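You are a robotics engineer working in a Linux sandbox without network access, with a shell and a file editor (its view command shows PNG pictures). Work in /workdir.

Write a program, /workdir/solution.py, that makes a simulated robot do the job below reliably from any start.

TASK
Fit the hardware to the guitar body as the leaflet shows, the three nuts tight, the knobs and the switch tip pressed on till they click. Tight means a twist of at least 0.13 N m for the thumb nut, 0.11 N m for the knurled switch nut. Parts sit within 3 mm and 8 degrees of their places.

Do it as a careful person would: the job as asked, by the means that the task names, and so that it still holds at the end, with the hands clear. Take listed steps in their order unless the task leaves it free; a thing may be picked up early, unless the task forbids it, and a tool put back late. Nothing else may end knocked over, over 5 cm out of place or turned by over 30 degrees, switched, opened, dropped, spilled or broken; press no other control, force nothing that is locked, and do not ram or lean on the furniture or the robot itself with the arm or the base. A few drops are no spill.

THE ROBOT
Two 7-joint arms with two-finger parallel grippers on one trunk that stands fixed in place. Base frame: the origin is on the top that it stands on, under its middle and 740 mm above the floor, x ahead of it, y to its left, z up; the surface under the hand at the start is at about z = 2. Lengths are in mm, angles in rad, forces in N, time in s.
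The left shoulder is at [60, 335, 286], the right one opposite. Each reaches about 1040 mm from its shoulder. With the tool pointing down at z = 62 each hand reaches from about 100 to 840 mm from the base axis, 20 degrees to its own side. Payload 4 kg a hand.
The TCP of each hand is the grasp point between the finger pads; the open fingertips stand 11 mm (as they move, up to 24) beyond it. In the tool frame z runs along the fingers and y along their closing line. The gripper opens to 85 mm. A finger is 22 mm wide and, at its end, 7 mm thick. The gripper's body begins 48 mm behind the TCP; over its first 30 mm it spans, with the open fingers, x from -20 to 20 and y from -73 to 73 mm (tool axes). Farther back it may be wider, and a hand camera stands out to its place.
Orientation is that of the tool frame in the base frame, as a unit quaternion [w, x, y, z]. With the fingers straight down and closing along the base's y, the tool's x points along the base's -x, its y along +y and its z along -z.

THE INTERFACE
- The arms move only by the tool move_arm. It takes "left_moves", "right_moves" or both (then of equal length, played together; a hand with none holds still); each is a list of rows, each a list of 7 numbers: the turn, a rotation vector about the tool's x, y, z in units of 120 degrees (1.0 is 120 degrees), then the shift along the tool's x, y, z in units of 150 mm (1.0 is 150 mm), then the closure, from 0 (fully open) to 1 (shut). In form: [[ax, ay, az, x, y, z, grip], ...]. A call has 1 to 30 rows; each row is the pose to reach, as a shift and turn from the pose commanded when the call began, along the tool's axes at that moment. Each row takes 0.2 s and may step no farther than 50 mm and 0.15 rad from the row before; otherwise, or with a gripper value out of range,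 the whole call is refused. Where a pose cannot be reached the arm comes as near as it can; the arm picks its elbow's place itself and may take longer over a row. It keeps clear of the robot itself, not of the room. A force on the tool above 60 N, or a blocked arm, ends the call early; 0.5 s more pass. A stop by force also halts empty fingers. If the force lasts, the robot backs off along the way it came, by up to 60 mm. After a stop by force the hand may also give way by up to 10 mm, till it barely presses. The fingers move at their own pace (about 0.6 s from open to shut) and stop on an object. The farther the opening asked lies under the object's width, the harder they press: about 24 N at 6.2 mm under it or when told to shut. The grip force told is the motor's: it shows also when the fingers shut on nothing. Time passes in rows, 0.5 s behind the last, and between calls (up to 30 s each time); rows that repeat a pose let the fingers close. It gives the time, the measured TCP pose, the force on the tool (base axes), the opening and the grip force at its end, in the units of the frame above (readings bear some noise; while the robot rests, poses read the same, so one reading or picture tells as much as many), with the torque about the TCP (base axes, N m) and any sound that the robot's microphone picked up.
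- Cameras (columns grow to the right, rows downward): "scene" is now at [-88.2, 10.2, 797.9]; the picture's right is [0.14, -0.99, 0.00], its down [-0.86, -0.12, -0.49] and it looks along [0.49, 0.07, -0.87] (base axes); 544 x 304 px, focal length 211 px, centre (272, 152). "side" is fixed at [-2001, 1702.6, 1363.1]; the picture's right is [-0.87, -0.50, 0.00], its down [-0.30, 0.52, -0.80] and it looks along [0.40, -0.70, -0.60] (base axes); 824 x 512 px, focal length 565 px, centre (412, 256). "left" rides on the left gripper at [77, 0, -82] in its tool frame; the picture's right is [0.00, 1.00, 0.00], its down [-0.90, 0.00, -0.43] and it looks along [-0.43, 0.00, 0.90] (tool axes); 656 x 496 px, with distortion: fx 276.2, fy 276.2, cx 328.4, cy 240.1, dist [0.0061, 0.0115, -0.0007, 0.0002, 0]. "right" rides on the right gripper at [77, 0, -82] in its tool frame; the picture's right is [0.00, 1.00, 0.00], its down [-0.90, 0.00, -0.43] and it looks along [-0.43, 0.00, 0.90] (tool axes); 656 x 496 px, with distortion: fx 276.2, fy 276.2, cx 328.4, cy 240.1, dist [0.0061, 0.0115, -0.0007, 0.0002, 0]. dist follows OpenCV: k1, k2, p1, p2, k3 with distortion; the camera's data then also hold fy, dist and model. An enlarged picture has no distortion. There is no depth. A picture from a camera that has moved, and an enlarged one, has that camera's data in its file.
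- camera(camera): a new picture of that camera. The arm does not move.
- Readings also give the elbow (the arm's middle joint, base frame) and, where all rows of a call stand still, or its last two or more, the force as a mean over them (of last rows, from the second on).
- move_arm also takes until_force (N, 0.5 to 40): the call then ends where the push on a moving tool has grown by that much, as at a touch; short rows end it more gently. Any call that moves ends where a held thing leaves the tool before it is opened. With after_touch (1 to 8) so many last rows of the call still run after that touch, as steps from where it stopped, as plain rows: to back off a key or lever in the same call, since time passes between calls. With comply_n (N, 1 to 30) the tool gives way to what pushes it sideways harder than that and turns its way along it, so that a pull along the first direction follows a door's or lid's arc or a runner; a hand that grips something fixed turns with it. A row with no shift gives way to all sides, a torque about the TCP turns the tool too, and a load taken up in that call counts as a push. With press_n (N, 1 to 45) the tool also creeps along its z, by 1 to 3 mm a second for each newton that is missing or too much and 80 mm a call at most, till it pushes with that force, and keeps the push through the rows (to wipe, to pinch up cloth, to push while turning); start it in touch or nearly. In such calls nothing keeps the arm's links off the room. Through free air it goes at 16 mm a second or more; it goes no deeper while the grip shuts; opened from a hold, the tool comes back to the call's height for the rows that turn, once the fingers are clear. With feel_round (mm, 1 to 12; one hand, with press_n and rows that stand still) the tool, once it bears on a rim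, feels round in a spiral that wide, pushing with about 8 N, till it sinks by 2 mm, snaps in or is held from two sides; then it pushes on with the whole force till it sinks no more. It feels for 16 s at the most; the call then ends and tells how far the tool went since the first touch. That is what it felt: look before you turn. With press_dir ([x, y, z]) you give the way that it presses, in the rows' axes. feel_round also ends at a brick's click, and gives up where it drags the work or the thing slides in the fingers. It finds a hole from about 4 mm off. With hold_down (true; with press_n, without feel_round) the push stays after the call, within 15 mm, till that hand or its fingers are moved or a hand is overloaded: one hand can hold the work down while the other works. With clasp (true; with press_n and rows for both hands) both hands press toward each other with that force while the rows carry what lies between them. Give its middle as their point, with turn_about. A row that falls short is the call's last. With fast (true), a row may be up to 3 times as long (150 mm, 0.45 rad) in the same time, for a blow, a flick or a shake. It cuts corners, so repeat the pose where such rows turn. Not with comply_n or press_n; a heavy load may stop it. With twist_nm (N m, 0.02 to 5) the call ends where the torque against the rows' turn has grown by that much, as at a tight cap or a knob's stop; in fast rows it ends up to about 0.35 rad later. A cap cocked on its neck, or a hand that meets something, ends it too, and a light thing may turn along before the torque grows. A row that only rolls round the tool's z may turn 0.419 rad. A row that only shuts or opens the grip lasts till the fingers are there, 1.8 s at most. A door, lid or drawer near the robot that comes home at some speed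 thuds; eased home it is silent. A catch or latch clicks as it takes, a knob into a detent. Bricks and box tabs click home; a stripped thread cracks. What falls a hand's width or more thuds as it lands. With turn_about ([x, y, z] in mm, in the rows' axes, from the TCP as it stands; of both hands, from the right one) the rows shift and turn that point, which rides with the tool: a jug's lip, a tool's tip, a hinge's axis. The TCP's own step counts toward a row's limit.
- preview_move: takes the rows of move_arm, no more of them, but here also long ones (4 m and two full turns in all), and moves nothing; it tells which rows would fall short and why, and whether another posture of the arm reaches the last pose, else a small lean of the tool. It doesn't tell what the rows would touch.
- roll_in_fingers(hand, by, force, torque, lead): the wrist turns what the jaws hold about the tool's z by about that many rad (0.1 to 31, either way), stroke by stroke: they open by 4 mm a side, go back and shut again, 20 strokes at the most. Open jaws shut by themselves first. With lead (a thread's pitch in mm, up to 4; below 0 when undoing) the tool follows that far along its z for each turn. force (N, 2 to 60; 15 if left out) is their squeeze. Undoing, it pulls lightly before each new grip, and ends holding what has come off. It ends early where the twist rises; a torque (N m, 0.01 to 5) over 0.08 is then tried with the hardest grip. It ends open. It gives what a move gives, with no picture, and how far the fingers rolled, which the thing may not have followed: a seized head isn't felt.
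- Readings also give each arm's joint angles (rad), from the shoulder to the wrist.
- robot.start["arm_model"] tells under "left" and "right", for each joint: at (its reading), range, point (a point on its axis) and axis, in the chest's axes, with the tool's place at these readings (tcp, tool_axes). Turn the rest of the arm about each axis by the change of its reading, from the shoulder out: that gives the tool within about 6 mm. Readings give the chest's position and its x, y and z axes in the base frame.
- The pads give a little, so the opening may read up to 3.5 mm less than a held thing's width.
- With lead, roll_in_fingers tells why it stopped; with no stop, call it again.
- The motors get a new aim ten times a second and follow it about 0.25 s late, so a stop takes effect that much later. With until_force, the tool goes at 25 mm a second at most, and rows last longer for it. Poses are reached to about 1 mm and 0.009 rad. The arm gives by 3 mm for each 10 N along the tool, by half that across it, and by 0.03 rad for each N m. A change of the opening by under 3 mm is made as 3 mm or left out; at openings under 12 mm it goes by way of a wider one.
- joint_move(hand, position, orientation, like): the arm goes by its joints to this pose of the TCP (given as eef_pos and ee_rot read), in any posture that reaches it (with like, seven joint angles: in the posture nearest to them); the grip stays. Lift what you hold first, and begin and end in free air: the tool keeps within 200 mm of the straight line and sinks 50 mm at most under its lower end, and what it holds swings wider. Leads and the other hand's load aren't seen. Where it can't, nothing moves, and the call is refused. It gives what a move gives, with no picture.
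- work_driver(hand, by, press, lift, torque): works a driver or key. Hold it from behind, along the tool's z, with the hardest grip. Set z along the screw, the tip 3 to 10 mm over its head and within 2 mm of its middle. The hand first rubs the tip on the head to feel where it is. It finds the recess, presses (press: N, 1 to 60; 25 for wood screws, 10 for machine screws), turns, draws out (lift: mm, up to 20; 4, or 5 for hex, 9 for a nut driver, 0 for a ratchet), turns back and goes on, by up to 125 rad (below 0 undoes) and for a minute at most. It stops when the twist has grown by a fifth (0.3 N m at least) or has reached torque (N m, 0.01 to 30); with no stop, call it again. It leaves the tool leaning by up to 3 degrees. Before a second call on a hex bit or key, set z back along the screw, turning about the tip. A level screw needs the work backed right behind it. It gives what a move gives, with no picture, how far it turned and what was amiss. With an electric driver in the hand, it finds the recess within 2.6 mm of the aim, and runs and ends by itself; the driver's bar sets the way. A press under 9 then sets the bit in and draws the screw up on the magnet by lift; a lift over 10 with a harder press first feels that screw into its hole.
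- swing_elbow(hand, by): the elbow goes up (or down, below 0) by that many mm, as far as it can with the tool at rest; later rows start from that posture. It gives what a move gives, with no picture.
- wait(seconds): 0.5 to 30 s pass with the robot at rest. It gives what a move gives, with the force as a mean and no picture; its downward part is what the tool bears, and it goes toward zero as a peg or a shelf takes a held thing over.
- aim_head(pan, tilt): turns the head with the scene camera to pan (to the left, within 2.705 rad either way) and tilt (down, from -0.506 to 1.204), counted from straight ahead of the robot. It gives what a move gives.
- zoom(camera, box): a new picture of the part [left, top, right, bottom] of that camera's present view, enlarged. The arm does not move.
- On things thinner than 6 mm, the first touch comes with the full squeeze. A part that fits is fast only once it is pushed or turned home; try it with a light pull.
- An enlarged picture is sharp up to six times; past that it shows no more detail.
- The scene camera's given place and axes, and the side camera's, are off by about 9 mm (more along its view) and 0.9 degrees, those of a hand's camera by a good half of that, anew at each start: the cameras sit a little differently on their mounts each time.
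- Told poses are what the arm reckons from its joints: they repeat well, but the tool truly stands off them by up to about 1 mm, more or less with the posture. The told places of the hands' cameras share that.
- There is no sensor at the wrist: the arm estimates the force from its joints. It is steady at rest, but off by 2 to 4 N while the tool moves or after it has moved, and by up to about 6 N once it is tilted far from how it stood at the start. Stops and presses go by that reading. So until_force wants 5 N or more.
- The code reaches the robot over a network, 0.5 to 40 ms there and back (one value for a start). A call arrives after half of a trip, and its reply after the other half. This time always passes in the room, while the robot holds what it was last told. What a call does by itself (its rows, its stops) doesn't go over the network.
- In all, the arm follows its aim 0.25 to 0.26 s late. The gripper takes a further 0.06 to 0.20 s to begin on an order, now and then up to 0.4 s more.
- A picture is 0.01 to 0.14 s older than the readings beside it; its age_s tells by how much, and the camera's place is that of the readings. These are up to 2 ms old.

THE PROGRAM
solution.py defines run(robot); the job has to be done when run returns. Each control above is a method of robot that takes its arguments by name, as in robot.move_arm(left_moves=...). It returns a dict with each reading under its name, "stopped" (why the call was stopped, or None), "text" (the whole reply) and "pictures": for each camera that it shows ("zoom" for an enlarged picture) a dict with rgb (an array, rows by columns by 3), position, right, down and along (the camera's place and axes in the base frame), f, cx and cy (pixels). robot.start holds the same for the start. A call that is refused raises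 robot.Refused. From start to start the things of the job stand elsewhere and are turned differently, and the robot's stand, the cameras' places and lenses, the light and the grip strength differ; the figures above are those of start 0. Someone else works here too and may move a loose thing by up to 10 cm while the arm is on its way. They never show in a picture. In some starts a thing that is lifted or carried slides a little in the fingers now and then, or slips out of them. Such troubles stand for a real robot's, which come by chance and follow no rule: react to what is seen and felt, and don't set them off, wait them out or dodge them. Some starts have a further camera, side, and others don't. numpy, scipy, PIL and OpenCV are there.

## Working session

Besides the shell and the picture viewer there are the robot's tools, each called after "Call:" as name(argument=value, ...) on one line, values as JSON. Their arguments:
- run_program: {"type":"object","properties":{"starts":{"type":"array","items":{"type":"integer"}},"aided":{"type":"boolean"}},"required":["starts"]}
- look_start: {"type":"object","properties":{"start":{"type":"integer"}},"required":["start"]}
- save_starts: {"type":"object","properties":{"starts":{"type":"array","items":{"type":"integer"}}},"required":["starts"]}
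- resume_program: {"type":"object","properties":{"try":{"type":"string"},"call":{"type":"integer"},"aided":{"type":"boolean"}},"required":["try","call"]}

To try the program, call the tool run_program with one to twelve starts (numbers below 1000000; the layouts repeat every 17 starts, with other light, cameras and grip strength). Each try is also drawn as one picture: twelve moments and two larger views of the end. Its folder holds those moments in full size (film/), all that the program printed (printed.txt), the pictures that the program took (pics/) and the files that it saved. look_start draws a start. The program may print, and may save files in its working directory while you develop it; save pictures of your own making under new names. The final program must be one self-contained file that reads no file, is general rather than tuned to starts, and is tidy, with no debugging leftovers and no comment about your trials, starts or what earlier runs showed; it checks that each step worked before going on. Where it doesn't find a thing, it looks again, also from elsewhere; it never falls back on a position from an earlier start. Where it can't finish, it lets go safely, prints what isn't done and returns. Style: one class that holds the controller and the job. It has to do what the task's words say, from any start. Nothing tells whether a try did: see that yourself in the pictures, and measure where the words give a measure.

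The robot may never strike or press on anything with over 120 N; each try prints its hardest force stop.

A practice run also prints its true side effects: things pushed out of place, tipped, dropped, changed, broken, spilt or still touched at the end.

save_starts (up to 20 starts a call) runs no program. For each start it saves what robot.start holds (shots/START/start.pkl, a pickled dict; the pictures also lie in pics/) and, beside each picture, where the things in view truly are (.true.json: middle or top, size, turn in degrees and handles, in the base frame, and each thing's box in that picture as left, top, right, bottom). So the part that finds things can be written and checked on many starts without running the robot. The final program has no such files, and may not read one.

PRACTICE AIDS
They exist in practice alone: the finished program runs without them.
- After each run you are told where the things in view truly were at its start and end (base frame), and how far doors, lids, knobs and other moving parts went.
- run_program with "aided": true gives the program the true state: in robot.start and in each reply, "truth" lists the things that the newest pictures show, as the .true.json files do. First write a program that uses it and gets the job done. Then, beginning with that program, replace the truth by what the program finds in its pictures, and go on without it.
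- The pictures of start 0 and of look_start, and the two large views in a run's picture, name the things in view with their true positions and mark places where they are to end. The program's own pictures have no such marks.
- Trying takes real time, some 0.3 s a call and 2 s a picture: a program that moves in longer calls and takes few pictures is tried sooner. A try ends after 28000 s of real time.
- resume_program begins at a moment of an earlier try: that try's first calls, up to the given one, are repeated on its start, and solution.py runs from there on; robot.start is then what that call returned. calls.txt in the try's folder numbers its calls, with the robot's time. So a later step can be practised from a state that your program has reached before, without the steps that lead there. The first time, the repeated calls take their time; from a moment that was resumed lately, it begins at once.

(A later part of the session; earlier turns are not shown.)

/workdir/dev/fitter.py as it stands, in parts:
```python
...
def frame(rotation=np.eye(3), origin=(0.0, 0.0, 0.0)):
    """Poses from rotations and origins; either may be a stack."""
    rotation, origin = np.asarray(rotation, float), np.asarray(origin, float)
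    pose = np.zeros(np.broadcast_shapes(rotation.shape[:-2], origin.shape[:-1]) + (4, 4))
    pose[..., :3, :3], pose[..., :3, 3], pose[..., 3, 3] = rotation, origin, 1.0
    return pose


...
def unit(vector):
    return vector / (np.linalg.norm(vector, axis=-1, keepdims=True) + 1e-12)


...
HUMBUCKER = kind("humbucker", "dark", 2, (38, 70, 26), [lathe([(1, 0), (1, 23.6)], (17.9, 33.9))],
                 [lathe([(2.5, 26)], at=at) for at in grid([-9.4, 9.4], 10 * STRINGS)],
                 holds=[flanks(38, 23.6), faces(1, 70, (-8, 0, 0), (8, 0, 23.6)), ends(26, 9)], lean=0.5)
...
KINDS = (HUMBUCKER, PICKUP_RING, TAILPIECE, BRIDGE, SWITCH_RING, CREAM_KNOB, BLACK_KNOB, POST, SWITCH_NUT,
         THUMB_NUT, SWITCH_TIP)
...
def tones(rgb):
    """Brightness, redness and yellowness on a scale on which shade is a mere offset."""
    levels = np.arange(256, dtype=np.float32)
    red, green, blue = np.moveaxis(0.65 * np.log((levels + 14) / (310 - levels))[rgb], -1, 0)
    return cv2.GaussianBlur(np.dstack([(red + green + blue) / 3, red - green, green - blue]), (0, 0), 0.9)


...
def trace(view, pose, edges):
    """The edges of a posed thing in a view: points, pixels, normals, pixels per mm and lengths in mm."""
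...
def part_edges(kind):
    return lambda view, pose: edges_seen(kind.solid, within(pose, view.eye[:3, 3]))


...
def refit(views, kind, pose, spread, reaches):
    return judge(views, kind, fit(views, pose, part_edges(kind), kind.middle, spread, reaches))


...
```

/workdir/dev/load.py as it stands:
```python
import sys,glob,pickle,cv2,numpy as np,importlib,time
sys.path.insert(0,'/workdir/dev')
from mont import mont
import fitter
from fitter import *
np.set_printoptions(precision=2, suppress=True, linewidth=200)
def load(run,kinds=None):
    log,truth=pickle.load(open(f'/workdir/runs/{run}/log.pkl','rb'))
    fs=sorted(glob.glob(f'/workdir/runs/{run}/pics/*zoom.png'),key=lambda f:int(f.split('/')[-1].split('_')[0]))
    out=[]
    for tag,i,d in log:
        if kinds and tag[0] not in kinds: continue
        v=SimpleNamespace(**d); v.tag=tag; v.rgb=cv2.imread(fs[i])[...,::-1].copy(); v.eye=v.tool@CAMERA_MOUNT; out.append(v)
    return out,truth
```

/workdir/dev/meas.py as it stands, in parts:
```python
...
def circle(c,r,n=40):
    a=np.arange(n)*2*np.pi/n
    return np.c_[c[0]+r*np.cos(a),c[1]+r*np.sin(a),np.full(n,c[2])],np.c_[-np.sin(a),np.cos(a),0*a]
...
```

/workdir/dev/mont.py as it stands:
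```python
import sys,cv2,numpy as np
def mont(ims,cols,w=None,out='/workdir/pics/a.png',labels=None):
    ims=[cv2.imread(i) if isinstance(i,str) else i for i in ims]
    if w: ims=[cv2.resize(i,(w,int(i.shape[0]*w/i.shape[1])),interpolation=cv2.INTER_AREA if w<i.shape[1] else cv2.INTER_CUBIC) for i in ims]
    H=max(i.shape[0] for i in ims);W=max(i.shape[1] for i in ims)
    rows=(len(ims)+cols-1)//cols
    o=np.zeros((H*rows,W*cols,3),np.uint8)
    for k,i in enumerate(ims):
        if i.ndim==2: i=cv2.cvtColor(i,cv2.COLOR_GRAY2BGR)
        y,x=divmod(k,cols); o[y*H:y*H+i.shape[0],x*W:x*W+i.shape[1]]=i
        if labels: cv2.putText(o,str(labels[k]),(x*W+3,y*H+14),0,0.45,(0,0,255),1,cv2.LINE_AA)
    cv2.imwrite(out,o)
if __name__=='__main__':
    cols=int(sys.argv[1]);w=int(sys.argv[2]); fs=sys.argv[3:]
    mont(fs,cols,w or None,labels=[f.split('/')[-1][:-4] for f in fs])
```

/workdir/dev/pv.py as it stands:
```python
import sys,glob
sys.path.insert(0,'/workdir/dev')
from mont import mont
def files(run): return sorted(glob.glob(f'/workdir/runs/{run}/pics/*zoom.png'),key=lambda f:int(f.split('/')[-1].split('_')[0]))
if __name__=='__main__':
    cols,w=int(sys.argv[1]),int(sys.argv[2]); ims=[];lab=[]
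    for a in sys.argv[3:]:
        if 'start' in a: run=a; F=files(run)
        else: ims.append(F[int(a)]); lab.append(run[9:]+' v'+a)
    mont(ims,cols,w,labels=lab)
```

View /workdir/pics/a.png

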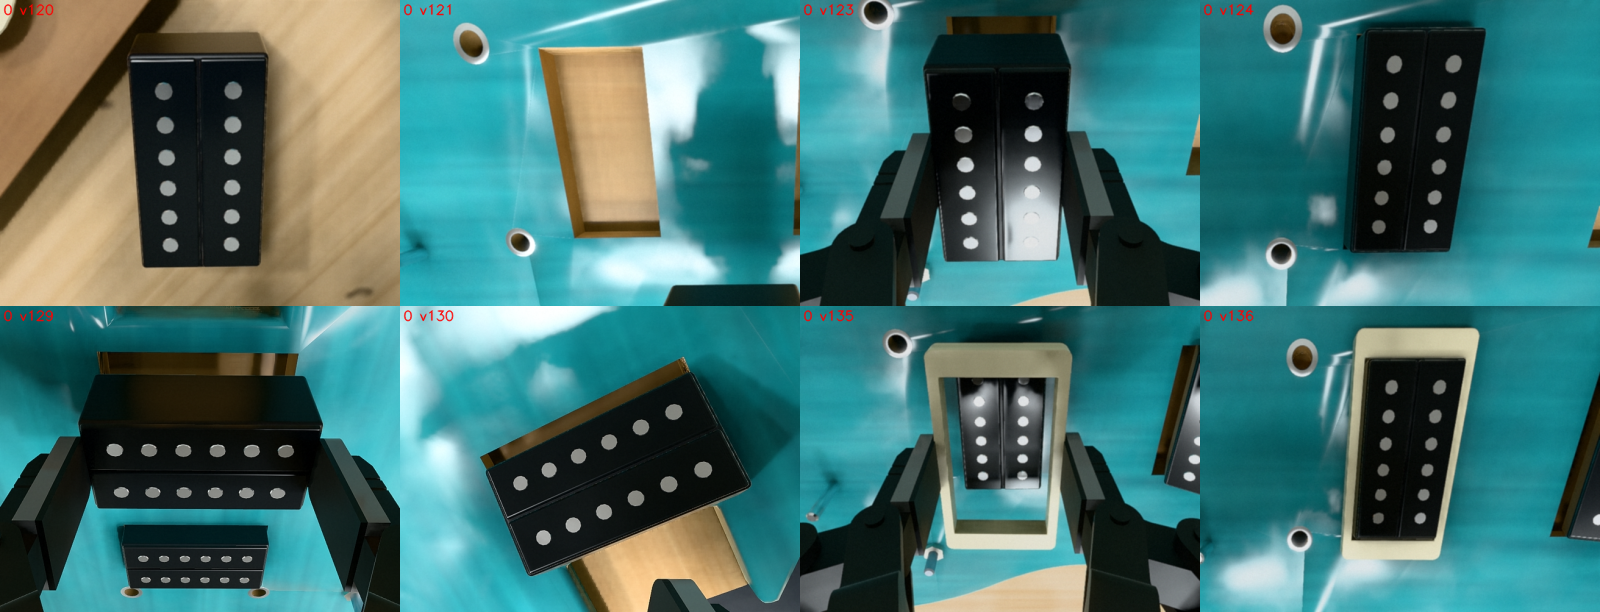

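```bash
cd /workdir/dev; cat > lv.py <<'E'
from load import *
from pv import files
def lv(run,*idx):
    L=pickle.load(open(f'/workdir/runs/{run}/log.pkl','rb')); F=files(run); out=[]
    for i in idx:
        v=SimpleNamespace(**[d for d in L['views'] if d['index']==i][0]); v.rgb=cv2.imread(F[i])[...,::-1].copy()
        v.tones=tones(v.rgb); v.soft=cv2.GaussianBlur(v.tones,(0,0),2); v.mount=L['mount'][v.hand]; out.append(v)
    return out,L
def draw(v,pose,edges,col=(0,0,255),im=None):
    im=v.rgb[...,::-1].copy() if im is None else im
    for u in trace(v,pose,edges)[1]: cv2.circle(im,tuple((u*16).astype(int)),14,col,-1,cv2.LINE_AA,4)
    return im
def P(o,z,yaw):
    z=unit(np.array(z,float)); a=np.radians(yaw); x=np.array([np.cos(a),np.sin(a),0]); x[2]=-(x@z)/z[2]; x=unit(x)
    return frame(np.c_[x,np.cross(z,x),z],o)
KN={k.name:k for k in KINDS}
E
python3 - <<'E'
from lv import *
(v,w),L=lv('012_start0',129,126); v.eye=v.mount
p=P([2.05,0,30.9],[-.174,0,-.985],180); e=part_edges(HUMBUCKER)
a=draw(v,p,e); r=refit([v],HUMBUCKER,p,[3,.2,3,.01,.1,.006],[5,4,3,2,1.5,.9,.5,.3]); print(r.share,r.pose)
b=draw(v,r.pose,e); mont([a,b,w.rgb[...,::-1]],3)
E
```

```text
0.43672993350005557 [[-0.97 -0.   -0.23  3.75]
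 [-0.    1.   -0.    0.27]
 [ 0.23 -0.   -0.97 36.37]
 [ 0.    0.    0.    1.  ]]
```

View /workdir/pics/a.png

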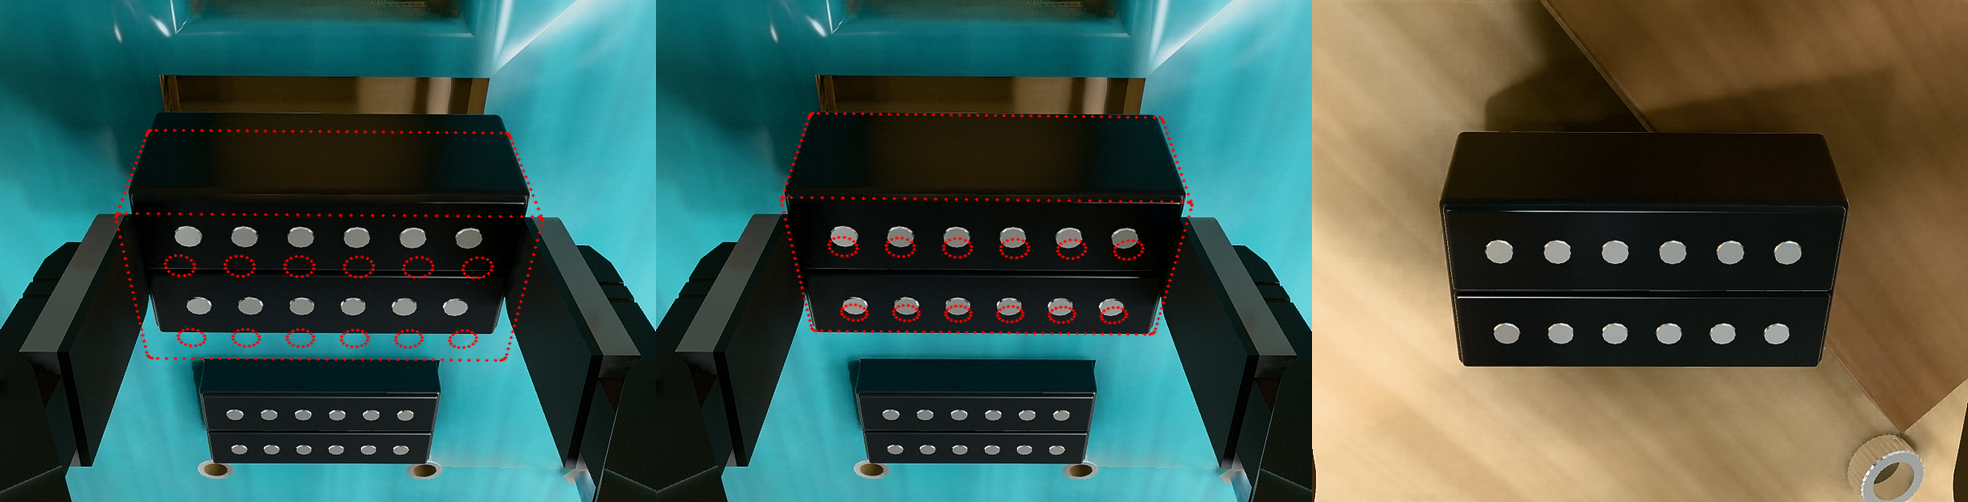

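```bash
cd /workdir/runs; sed -n '/^attempt .step3/,$p' 012_start0/log.txt | cut -c1-260 | head -75 | tail -70; sed -n '379,392p' 012_start0/calls.txt; sed -n '/^attempt .step3/,$p' 012_start7/log.txt | cut -c1-260 | head -5;  grep "= {kind=pickup" 012_start7/log.txt | tail -4 | cut -c1-200
```

```text
  refit [v138] moved [0.01 0.01 0.06] rot [ 0.17 -0.06 -0.05] share 0.93
  #379 move_arm right [8.] -> t970.1 [360.9, -259.7, 41.3] F[-0.1, -0.3, 0.5] M[0.02, 0.04, 0.21] w59.2 STOP=None {}
   width 46.7 inhand <[ 0.    0.   23.98] z[-0. -0. -1.] yaw90.00>
 insert [right step3] #381 cpu146
  seat_of [right step3 <[365.05  24.36  45.08] z[ 0. -0.  1.] yaw-89.92>] = [<[365.18 -73.64  69.05] z[-0.  0. -1.] yaw0.08> 0.]
  locate_place [right step3] #382 cpu146
   pic v139 right at [ 294. -127.  148.] tilt0 aimerr [-0.02  0.12 -1.14] q[ 0.8  0.2  0.1  2.2 -0.   0.7 -0.7]
   pic v140 right at [294. -20. 149.] tilt0 aimerr [ 0.14 -0.02  0.24] q[ 1.   0.4  0.   1.9 -0.   0.8 -0.9]
   support body_edges.< 176/507=0.35
   = <[365.09  24.15  46.38] z[ 0. -0.  1.] yaw-89.96>
  seat_of [right step3 <[365.09  24.15  46.38] z[ 0. -0.  1.] yaw-89.96>] = [<[365.15 -73.85  70.35] z[-0.  0. -1.] yaw0.04> 0.]
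  #387 move_arm right [] -> t983.9 [345.9, -60.3, 110.8] F[0.8, -0.2, -0.6] M[-0.06, 0.28, 0.05] w0.0 STOP=stopped in row 3 (right hand): the held thing left the tool; the commanded pose is now the measured one {'stopped in row 3 (right hand)': 'the held thing
     TEXT right joints allow a turn about the tool's z of: [3.491, -4.887] | stopped in row 3 (right hand): the held thing left the tool; the commanded pose is now the measured one
  FLY it slipped out of the fingers <[365.15 -73.85  98.35] z[-0.  0. -1.] yaw0.04> strain 0.0697294209681647
  !! it slipped out of the fingers
 !! it slipped out of the fingers
attempt [step3] #387 cpu147
 plan [step3] #387 cpu147
  pic v141 right at [340. -61. 256.] tilt0 aimerr [-0.39 -0.81  0.53] q[ 0.8  0.2  0.   1.7 -0.   1.2 -0.7]
  pic v142 right at [205. -94. 233.] tilt9 aimerr [-0.45  0.81 -0.45] q[ 0.9 -0.1 -0.2  2.2  0.   0.9 -0. ]
  take_stock [[v141 v142] 3] #391 cpu147
   examine [[324. -14.   0.] pickup ring] #391 cpu148
    pic v143 right at [311. -27. 146.] tilt9 aimerr [-0.39  0.19 -0.39] q[ 0.8  0.3 -0.1  2.1  0.1  0.6  0.1]
    pic v144 right at [ 295. -111.  142.] tilt8 aimerr [0.29 0.11 0.26] q[ 0.7  0.2 -0.   2.3 -0.   0.5  0. ]
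    find_pose [[v143 v144] pickup ring [324.   -14.    59.08] [37.084 45.084 53.084 61.084 68.084] 14] = {kind=pickup ring pose=<[324.16 -13.89  52.78] z[-0.05 -0.15  0.99] yaw120.11> merit=375.728 share=0.84}
    = {kind=pickup ring pose=<[324.16 -13.89  52.78] z[-0.05 -0.15  0.99] yaw120.11> merit=375.728 share=0.84}
  = {part={kind=pickup ring pose=<[324.16 -13.89  52.78] z[-0.05 -0.15  0.99] yaw120.11> merit=375.728 share=0.84} hand=right width=47 pose=<[326.52 -15.07  73.97] z[ 0.05  0.15 -0.99] yaw29.39> gap=6. direct=True cost=1.645}
 pick [{part={kind=pickup ring pose=<[324.16 -13.89  52.78] z[-0.05 -0.15  0.99] yaw120.11> merit=375.728 share=0.84} hand=right width=47 pose=<[326.52 -15.07  73.97] z[ 0.05  0.15 -0.99] yaw29.39> gap=6. direct=True cost=1.645}] #395 cpu150
  pic v145 right at [328. -18. 109.] tilt9 aimerr [-0.2  -0.18 -0.46] q[ 0.8  0.4 -0.   2.1 -0.1  0.5 -0.2]
  refit [v145] moved [-0.19  0.23 -0.18] rot [ 0.06 -0.05 -0.1 ] share 0.93
  #399 move_arm right [8.] -> t1002.9 [326.7, -14.5, 74.6] F[0.8, -1.0, -1.0] M[0.09, 0.16, 0.14] w59.2 STOP=None {}
   width 47.2 inhand <[-4.   -0.   20.98] z[ 0.  0. -1.] yaw-90.00>
 insert [right step3] #401 cpu150
  seat_of [right step3 <[365.05  24.36  45.08] z[ 0. -0.  1.] yaw-89.92>] = [<[369.18 -73.64  66.05] z[-0.  0. -1.] yaw0.08> 1.814]
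  locate_place [right step3] #402 cpu150
   pic v146 right at [ 294. -127.  148.] tilt0 aimerr [ 0.83  0.31 -0.2 ] q[ 0.9  0.2  0.2  2.2 -0.1  0.7 -0.6]
   pic v147 right at [293. -20. 150.] tilt0 aimerr [-0.61  0.3   1.05] q[ 1.   0.4  0.2  1.9 -0.1  0.8 -0.8]
   support body_edges.< 176/507=0.35
   = <[365.15  24.03  46.27] z[ 0. -0.  1.] yaw-90.06>
  seat_of [right step3 <[365.15  24.03  46.27] z[ 0. -0.  1.] yaw-90.06>] = [<[369.05 -73.98  67.24] z[-0.  0. -1.] yaw-0.06> 1.814]
  check_grip [right] #407 cpu151
   pic v148 right at [369. -75.  94.] tilt0 aimerr [ 0.2  -0.64 -0.98] q[ 0.8  0.5  0.2  2.  -0.1  0.7 -0.6]
   refit [v148] moved [-0.47  0.13  3.31] rot [ 0.14 -2.47 -0.35] share 0.47
   refit [v148] moved [-2.93 -0.05  4.54] rot [ 0.79 -2.   -0.18] share 0.85
   refit [v148] moved [-2.3   0.35  2.99] rot [ 0.07 -2.49 -0.89] share 0.50
    inhand <[-3.71 -0.05 27.76] z[-0.07  0.01 -1.  ] yaw-90.17> TRUE [365.0, -75.0, 72.0] yaw90.0 T4 z[64.0, 79.0] est [365.31 -74.54  70.48]
  seat_of [right step3 <[365.15  24.03  46.27] z[ 0. -0.  1.] yaw-90.06>] = [<[370.69 -73.66  73.69] z[-0.07 -0.01 -1.  ] yaw-0.23> 0.]
  #410 move_arm right [8.] -> t1019.3 [370.1, -73.2, 83.6] F[-0.8, -0.1, 0.5] M[-0.11, 0.06, 0.1] w46.7 STOP=stopped in row 9 (right hand): the force on the tool changed by as much as was asked; the commanded pose now lies on the row's line, as far along as th
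     TEXT right joints allow a turn about the tool's z of: [3.491, -4.887] | stopped in row 9 (right hand): the force on the tool changed by as much as was asked; the commanded pose now lies on the row's line, as far along as the tool got
  bear_down [right 10. 3] #410 cpu151
   #411 move_arm right [10. [0.07 -0.01 0.997] 3] -> t1031.2 [372.3, -86.0, 96.1] F[1.9, 2.0, 5.5] M[0.07, 0.29, -0.09] w4.0 STOP=None {'the right tool went since the first touch': [2.0, -13.2, 12.8]}
      TEXT right joints allow a turn about the tool's z of: [3.491, -4.887] | the right tool went since the first touch: [2.0, -13.2, 12.8]
   !! it slipped out of the fingers
  !! it slipped out of the fingers
 !! it slipped out of the fingers
attempt [step3] #411 cpu151
 plan [step3] #411 cpu151
  stuck at <[383.26 -98.42 264.76] z[-0.06 -0.01 -1.  ] yaw-1.62> [0.724, 0.291, 0.169, 1.653, -0.08, 1.26, -0.562] .02, 0.17, -0.03]|right_grip_width: 85.1|right_grasp_force: 0.1|right_joint angles: [0.724, 0.291, 0.169, 1.653, -0.08, 1.26, -0.562]|right_elbo
  unwind [right] #413 cpu151
   #415 joint_move right [right [357.256 -127.073 360.] [0. 0.956 0.295 -0.] [-0.599 0.15 0 1.5 0 1.5 0]] -> t1039.1 [356.9, -127.1, 360.2] F[0.8, 0.0, -0.8] M[-0.06, 0.35, -0.09] w85.1 STOP=None {}
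      TEXT 
  FLY the arm fell short of its goal <[383.13 -83.52 255.62] z[-0.07 -0.01 -1.  ] yaw-0.25> strain 0.0630176112206585
  !! the arm fell short of its goal
 !! the arm fell short of its goal
attempt [step3] #416 cpu151
 plan [step3] #416 cpu151
  pic v149 right at [ 114. -575.  310.] tilt0 aimerr [ 0.29  0.18 -1.32] q[-0.9 -0.1  0.4  2.   0.1  1.3  0.9]
  pic v150 right at [ 357. -561.  297.] tilt9 aimerr [ 0.   -0.72 -0.98] q[-0.6  0.1  0.1  1.8 -0.1  1.1  0.4]
  pic v151 right at [ 358. -360.  298.] tilt9 aimerr [0.21 0.24 0.18] q[-0.3 -0.1 -0.2  2.   0.   1.1 -0.3]
  pic v152 right at [ 113. -421.  295.] tilt17 aimerr [-0.18  0.16  0.97] q[-0.7 -0.3  0.3  2.2  0.   1.5  0.3]
379 970.1 s move_arm
380 971.7 s move_arm
381 973.7 s move_arm
382 978.9 s move_arm
383 980.8 s move_arm
384 980.8 s zoom
385 982.9 s move_arm
386 982.9 s zoom
387 983.9 s move_arm
388 986.1 s move_arm
389 986.1 s zoom
390 990.5 s move_arm
391 990.5 s zoom
392 994.0 s move_arm
attempt [step3] #410 cpu188
 plan [step3] #410 cpu188
  !! there is no room for the fingers
 !! there is no room for the fingers
attempt [step3] #410 cpu189
   find_pose [[v104 v105] pickup ring [ 546.   -434.     14.75] [0 17.5] 14] = {kind=pickup ring pose=<[ 548.63 -432.64   -0.63] z[-0. -0.  1.] yaw88.04> merit=385.494 share=0.829}
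   = {kind=pickup ring pose=<[ 548.63 -432.64   -0.63] z[-0. -0.  1.] yaw88.04> merit=385.494 share=0.829}
   find_pose [[v106 v107] pickup ring [ 312.   -418.     14.75] [0 17.5] 14] = {kind=pickup ring pose=<[ 311.97 -417.32   -0.86] z[ 0. -0.  1.] yaw97.77> merit=390.463 share=0.878}
   = {kind=pickup ring pose=<[ 311.97 -417.32   -0.86] z[ 0. -0.  1.] yaw97.77> merit=390.463 share=0.878}
```

```bash
cd /workdir/dev; ls -la . src; cat build.sh; wc -l src/*; cat src/10_head.py src/20_util.py src/30_init.py
```

```text
.:
total 392
drwxr-xr-x 3 agent agent   4096 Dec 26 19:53 .
drwxr-xr-x 7 agent agent   4096 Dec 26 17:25 ..
-rw-r--r-- 1 agent agent   3146 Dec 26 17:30 base0.py
-rw-r--r-- 1 agent agent   1145 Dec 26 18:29 blob.py
-rwxr-xr-x 1 agent agent    212 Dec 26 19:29 build.sh
-rw-r--r-- 1 agent agent   2191 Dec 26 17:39 cal007.pkl
-rw-r--r-- 1 agent agent   4955 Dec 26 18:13 cal010.pkl
-rw-r--r-- 1 agent agent   2000 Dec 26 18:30 col.py
-rw-r--r-- 1 agent agent   3039 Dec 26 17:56 collect.py
-rw-r--r-- 1 agent agent   3328 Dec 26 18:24 dims.py
-rw-r--r-- 1 agent agent     12 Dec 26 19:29 few.py
-rw-r--r-- 1 agent agent  85491 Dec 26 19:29 fitter.py
-rw-r--r-- 1 agent agent    649 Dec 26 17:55 load.py
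-rw-r--r-- 1 agent agent   5788 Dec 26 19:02 logged.py
-rw-r--r-- 1 agent agent    823 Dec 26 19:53 lv.py
-rw-r--r-- 1 agent agent   1160 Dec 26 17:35 m1.py
-rw-r--r-- 1 agent agent   1963 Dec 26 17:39 m2.py
-rw-r--r-- 1 agent agent   1624 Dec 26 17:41 m3.py
-rw-r--r-- 1 agent agent    541 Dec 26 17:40 m4.py
-rw-r--r-- 1 agent agent    560 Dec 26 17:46 m5.py
-rw-r--r-- 1 agent agent   3149 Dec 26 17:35 meas.py
-rw-r--r-- 1 agent agent    878 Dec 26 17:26 mont.py
-rw-r--r-- 1 agent agent    860 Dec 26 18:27 ortho.py
-rw-r--r-- 1 agent agent   1431 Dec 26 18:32 outl.py
-rw-r--r-- 1 agent agent   1880 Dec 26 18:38 ov.py
-rw-r--r-- 1 agent agent    454 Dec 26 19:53 pv.py
-rw-r--r-- 1 agent agent 164116 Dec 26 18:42 res.pkl
-rw-r--r-- 1 agent agent    606 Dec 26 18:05 show.py
drwxr-xr-x 2 agent agent   4096 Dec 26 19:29 src
-rw-r--r-- 1 agent agent   1335 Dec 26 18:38 tcal.py
-rw-r--r-- 1 agent agent    510 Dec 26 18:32 tchart.py
-rw-r--r-- 1 agent agent   2072 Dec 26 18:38 tconf.py
-rw-r--r-- 1 agent agent   1020 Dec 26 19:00 tdark.py
-rw-r--r-- 1 agent agent   2787 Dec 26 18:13 tparts.py
-rw-r--r-- 1 agent agent   2290 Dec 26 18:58 tplan.py
-rw-r--r-- 1 agent agent   3281 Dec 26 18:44 tworld.py

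src:
total 116
drwxr-xr-x 2 agent agent  4096 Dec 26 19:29 .
drwxr-xr-x 3 agent agent  4096 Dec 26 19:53 ..
-rw-r--r-- 1 agent agent  2320 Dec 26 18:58 10_head.py
-rw-r--r-- 1 agent agent  3555 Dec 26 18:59 20_util.py
-rw-r--r-- 1 agent agent  5370 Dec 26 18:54 24_shapes.py
-rw-r--r-- 1 agent agent  9360 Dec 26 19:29 26_parts.py
-rw-r--r-- 1 agent agent  8061 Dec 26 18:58 28_edges.py
-rw-r--r-- 1 agent agent  5248 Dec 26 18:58 29a_colours.py
-rw-r--r-- 1 agent agent  6233 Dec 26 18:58 29b_pose.py
-rw-r--r-- 1 agent agent  1286 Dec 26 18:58 30_init.py
-rw-r--r-- 1 agent agent 11781 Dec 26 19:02 40_arm.py
-rw-r--r-- 1 agent agent  5758 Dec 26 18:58 50_views.py
-rw-r--r-- 1 agent agent 10326 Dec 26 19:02 60_bench.py
-rw-r--r-- 1 agent agent  5664 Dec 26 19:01 70_plans.py
-rw-r--r-- 1 agent agent 10529 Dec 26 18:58 80_job.py
#!/bin/bash
# usage: build.sh [extra dev files]
cd /workdir/dev; cat src/*.py > fitter.py; cat fitter.py "$@" > ../solution.py; mkdir -p /tmp/b; cd /tmp/b; cp /workdir/solution.py .; python3 -c "import solution"
   54 src/10_head.py
   98 src/20_util.py
  105 src/24_shapes.py
  151 src/26_parts.py
  146 src/28_edges.py
  100 src/29a_colours.py
  129 src/29b_pose.py
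   28 src/30_init.py
  209 src/40_arm.py
   93 src/50_views.py
  175 src/60_bench.py
   86 src/70_plans.py
  201 src/80_job.py
 1575 total
"""Fits the hardware to the guitar body in the order of the leaflet.

Every part is found by its colour, measured by fitting its outline to
close-ups from the hand cameras, stood upright if need be, measured again in
the fingers, and set on its place. Lengths are in mm, angles in rad; poses are
4 x 4 matrices in the base frame.
"""
from itertools import product
from types import SimpleNamespace

import cv2
import numpy as np
from scipy import ndimage
from scipy.spatial import ConvexHull, cKDTree
from scipy.spatial.transform import Rotation

HANDS = ("left", "right")
UP = np.array([0.0, 0.0, 1.0])

# The arm, the gripper and the nominal place of the camera on it.
UPPER_ARM, FOREARM, WRIST_TO_TCP = 421.0, 314.0, 309.5
REACH = (258.0, 715.0)
FULL_OPENING = 85.0
PAD_HALF_WIDTH, PAD_LENGTH, PAD_THICKNESS, RUBBER = 11.0, 37.5, 6.6, 1.55
TOOL_DOWN = np.diag([1.0, -1.0, -1.0])
CAMERA_MOUNT = np.array([[0.0, -0.90226, -0.43119, 77.0],
                         [1.0, 0.0, 0.0, 0.0],
                         [0.0, -0.43119, 0.90226, -81.5],
                         [0.0, 0.0, 0.0, 1.0]])
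PAD_BOXES = ([108, 200, 548, 496], [120, 260, 310, 404], [346, 260, 536, 404], [230, 255, 426, 403])
HEAD_POLE = np.array([-20.0, 0.0, 0.0])

# The maps of the bench: their lower corner, their extent, and the cell of the colour maps.
MAP_CORNER, MAP_EXTENT, MAP_CELL = np.array([-300, -1400]), (1300, 2800), 2
MAP_SHAPE = (MAP_EXTENT[0] // MAP_CELL, MAP_EXTENT[1] // MAP_CELL)

# Distances along a line of sight at which it is tested, and the contrast per pixel of a faint edge.
SIGHT_STEPS = np.array([0.5, 1.2, 2.2, 3.6, 5.5, 8, 11, 15, 19, 24])
FAINT_EDGE = 0.018
PART_COLOURS = ("dark", "pale", "gold")

# Travel: the longest steps of a route in polar terms, and the lines of sight, in the tool frame, that clear the fingers.
ROUTE_STEP = np.array([0.06, 38.0, 38.0, 0.09, 0.09, 0.12])
SIGHT_LINES = np.array([[toward, aside, 1.0] for toward in (-0.03, -0.22, -0.42) for aside in (-0.3, 0.0, 0.3)])

# Handling: the room kept under the fingers, their gaps beside a part (with what each costs), and the forces used.
FINGER_ROOM, HAND_ROOM = 0.8, 6.0
GRIP_GAPS, RELEASE_GAP = ((6.0, 0.0), (3.2, 1.2), (1.8, 3.0)), 3.5
TOUCH_FORCE, SEATING_FORCE, CLICK_FORCE = 8.0, 10.0, 32.0
ARM_GIVE = 0.3
THREAD_PITCH = 1.0
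ATTEMPTS = 9


def turn(vector):
    """Rotation matrices from rotation vectors."""
    return Rotation.from_rotvec(vector).as_matrix()


def headings(count):
    """Rotations that divide a full turn about the vertical evenly."""
    return turn(np.arange(count)[:, None] * 2 * np.pi / count * UP)


def rotvec(matrix):
    return Rotation.from_matrix(matrix[..., :3, :3]).as_rotvec()


def frame(rotation=np.eye(3), origin=(0.0, 0.0, 0.0)):
    """Poses from rotations and origins; either may be a stack."""
    rotation, origin = np.asarray(rotation, float), np.asarray(origin, float)
    pose = np.zeros(np.broadcast_shapes(rotation.shape[:-2], origin.shape[:-1]) + (4, 4))
    pose[..., :3, :3], pose[..., :3, 3], pose[..., 3, 3] = rotation, origin, 1.0
    return pose


def shifted(pose, shift):
    return frame(pose[..., :3, :3], pose[..., :3, 3] + shift)


def carry(pose, points):
    """Points given in the frame of a pose, in the frame that holds the pose."""
    return np.asarray(points, float) @ pose[:3, :3].T + pose[:3, 3]


def within(pose, points):
    """The reverse of carry."""
    return (np.asarray(points, float) - pose[:3, 3]) @ pose[:3, :3]


def unit(vector):
    return vector / (np.linalg.norm(vector, axis=-1, keepdims=True) + 1e-12)


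def angle_between(one, other):
    return np.arctan2(np.linalg.norm(np.cross(one, other), axis=-1), np.sum(one * other, -1))


def swing(start, goal):
    """The rotation vector of the shortest turn from one direction to another."""
    return unit(np.cross(start, goal) + [1e-9, 0, 0]) * angle_between(start, goal)[..., None]


def wrap(angle):
    return (angle + np.pi) % (2 * np.pi) - np.pi


def ramp(values, low, high):
    return np.clip((values - low) / (high - low), 0, 1)


def grid(*axes):
    """All combinations of the values on the axes, one in each row."""
    return np.stack(np.meshgrid(*axes, indexing="ij"), -1).reshape(-1, len(axes)).astype(float)


def fingertip(opening):
    """How far the fingertips stand beyond the TCP at this opening."""
    return np.sqrt(57.5 ** 2 - (opening / 2 - 5.7) ** 2) - 32.7


def finger_points(width, gap):
    """Points in the tool frame on fingers that close to a width from a gap on each side."""
    half, tip = width / 2 + gap, fingertip(width)
    pad = grid(np.linspace(-11, 11, 7), np.linspace(width / 2 + 1.5, half + PAD_THICKNESS, 4), tip - np.array([0, 6, 16]))
    back = grid([-7, 0, 7], [half + 10, half + 14], tip - np.array([7, 26]))
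    knuckle = grid([-14, 0, 14], half + np.array([0, 10, 20, 30]), [tip - 40])
    finger = np.vstack([pad, back, knuckle])
    return np.vstack([finger, finger * [1, -1, 1]])


def hand_points(opening):
    """Points in the tool frame on the links of the fingers, the camera and the wrist."""
    link = grid([-19, 0, 19], np.array([0.3, 0.65, 1.0]) * (opening * 0.3 + 50), [-38, -62])
    camera = grid([68, 84, 101], [-17, 0, 17], [-84, -114])
    rear = grid([-57, -40], [-25, 0, 25], [-79, -118])
    module = grid([55, 82], [-47, -16, 16, 47], [-142, -168])
    angle, height = grid(np.arange(10) * np.pi / 5, [-95, -130, -170, -215, -260, -310, -350]).T
    wrist = np.c_[45 * np.cos(angle), 45 * np.sin(angle), height]
    return np.vstack([link, link * [1, -1, 1], camera, rear, module, wrist])


def tilt_of(poses):
    """The angle by which tool poses lean from straight down."""
    return np.arccos(np.clip(-poses[..., 2, 2], -1, 1))


def way_out(poses):
    """The steepest way up that lies in the plane of the pads."""
    return unit(UP - poses[..., 2:3, 1] * poses[..., :3, 1])


class GuitarFitter:
    """The controller of the two arms and the job that they do.

    A step that goes wrong raises RuntimeError, and is then begun again from what the cameras show.
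    """

    def __init__(self, robot):
        self.robot = robot
        self.state = robot.start
        self.random = np.random.default_rng(0)
        chest = np.array(robot.start["chest position"])
        axes = {hand: np.array(robot.start["arm_model"][hand]["point"]) for hand in HANDS}
        self.shoulder = {hand: chest + [*axes[hand][0, :2], axes[hand][1, 2]] for hand in HANDS}
        self.bias = {hand: np.zeros(3) for hand in HANDS}
        self.aim = {hand: self.reading(hand) for hand in HANDS}
        self.mount = dict.fromkeys(HANDS, CAMERA_MOUNT)
        self.closure = dict.fromkeys(HANDS, 0.0)
        self.held = dict.fromkeys(HANDS)
        self.parked = dict.fromkeys(HANDS, False)

        self.places = map_places()
        self.body = self.leaflet = self.last_seen = None
        self.boards, self.loose, self.done, self.bumps = [], [], [], []
        self.work_area = self.marked = np.zeros(MAP_SHAPE, bool)
        self.clutter = np.select([self.places[..., 0] > 720, self.places[..., 0] > 450], [2000, 280], 120)
        self.setbacks = 0
        self.draw_heights()
```

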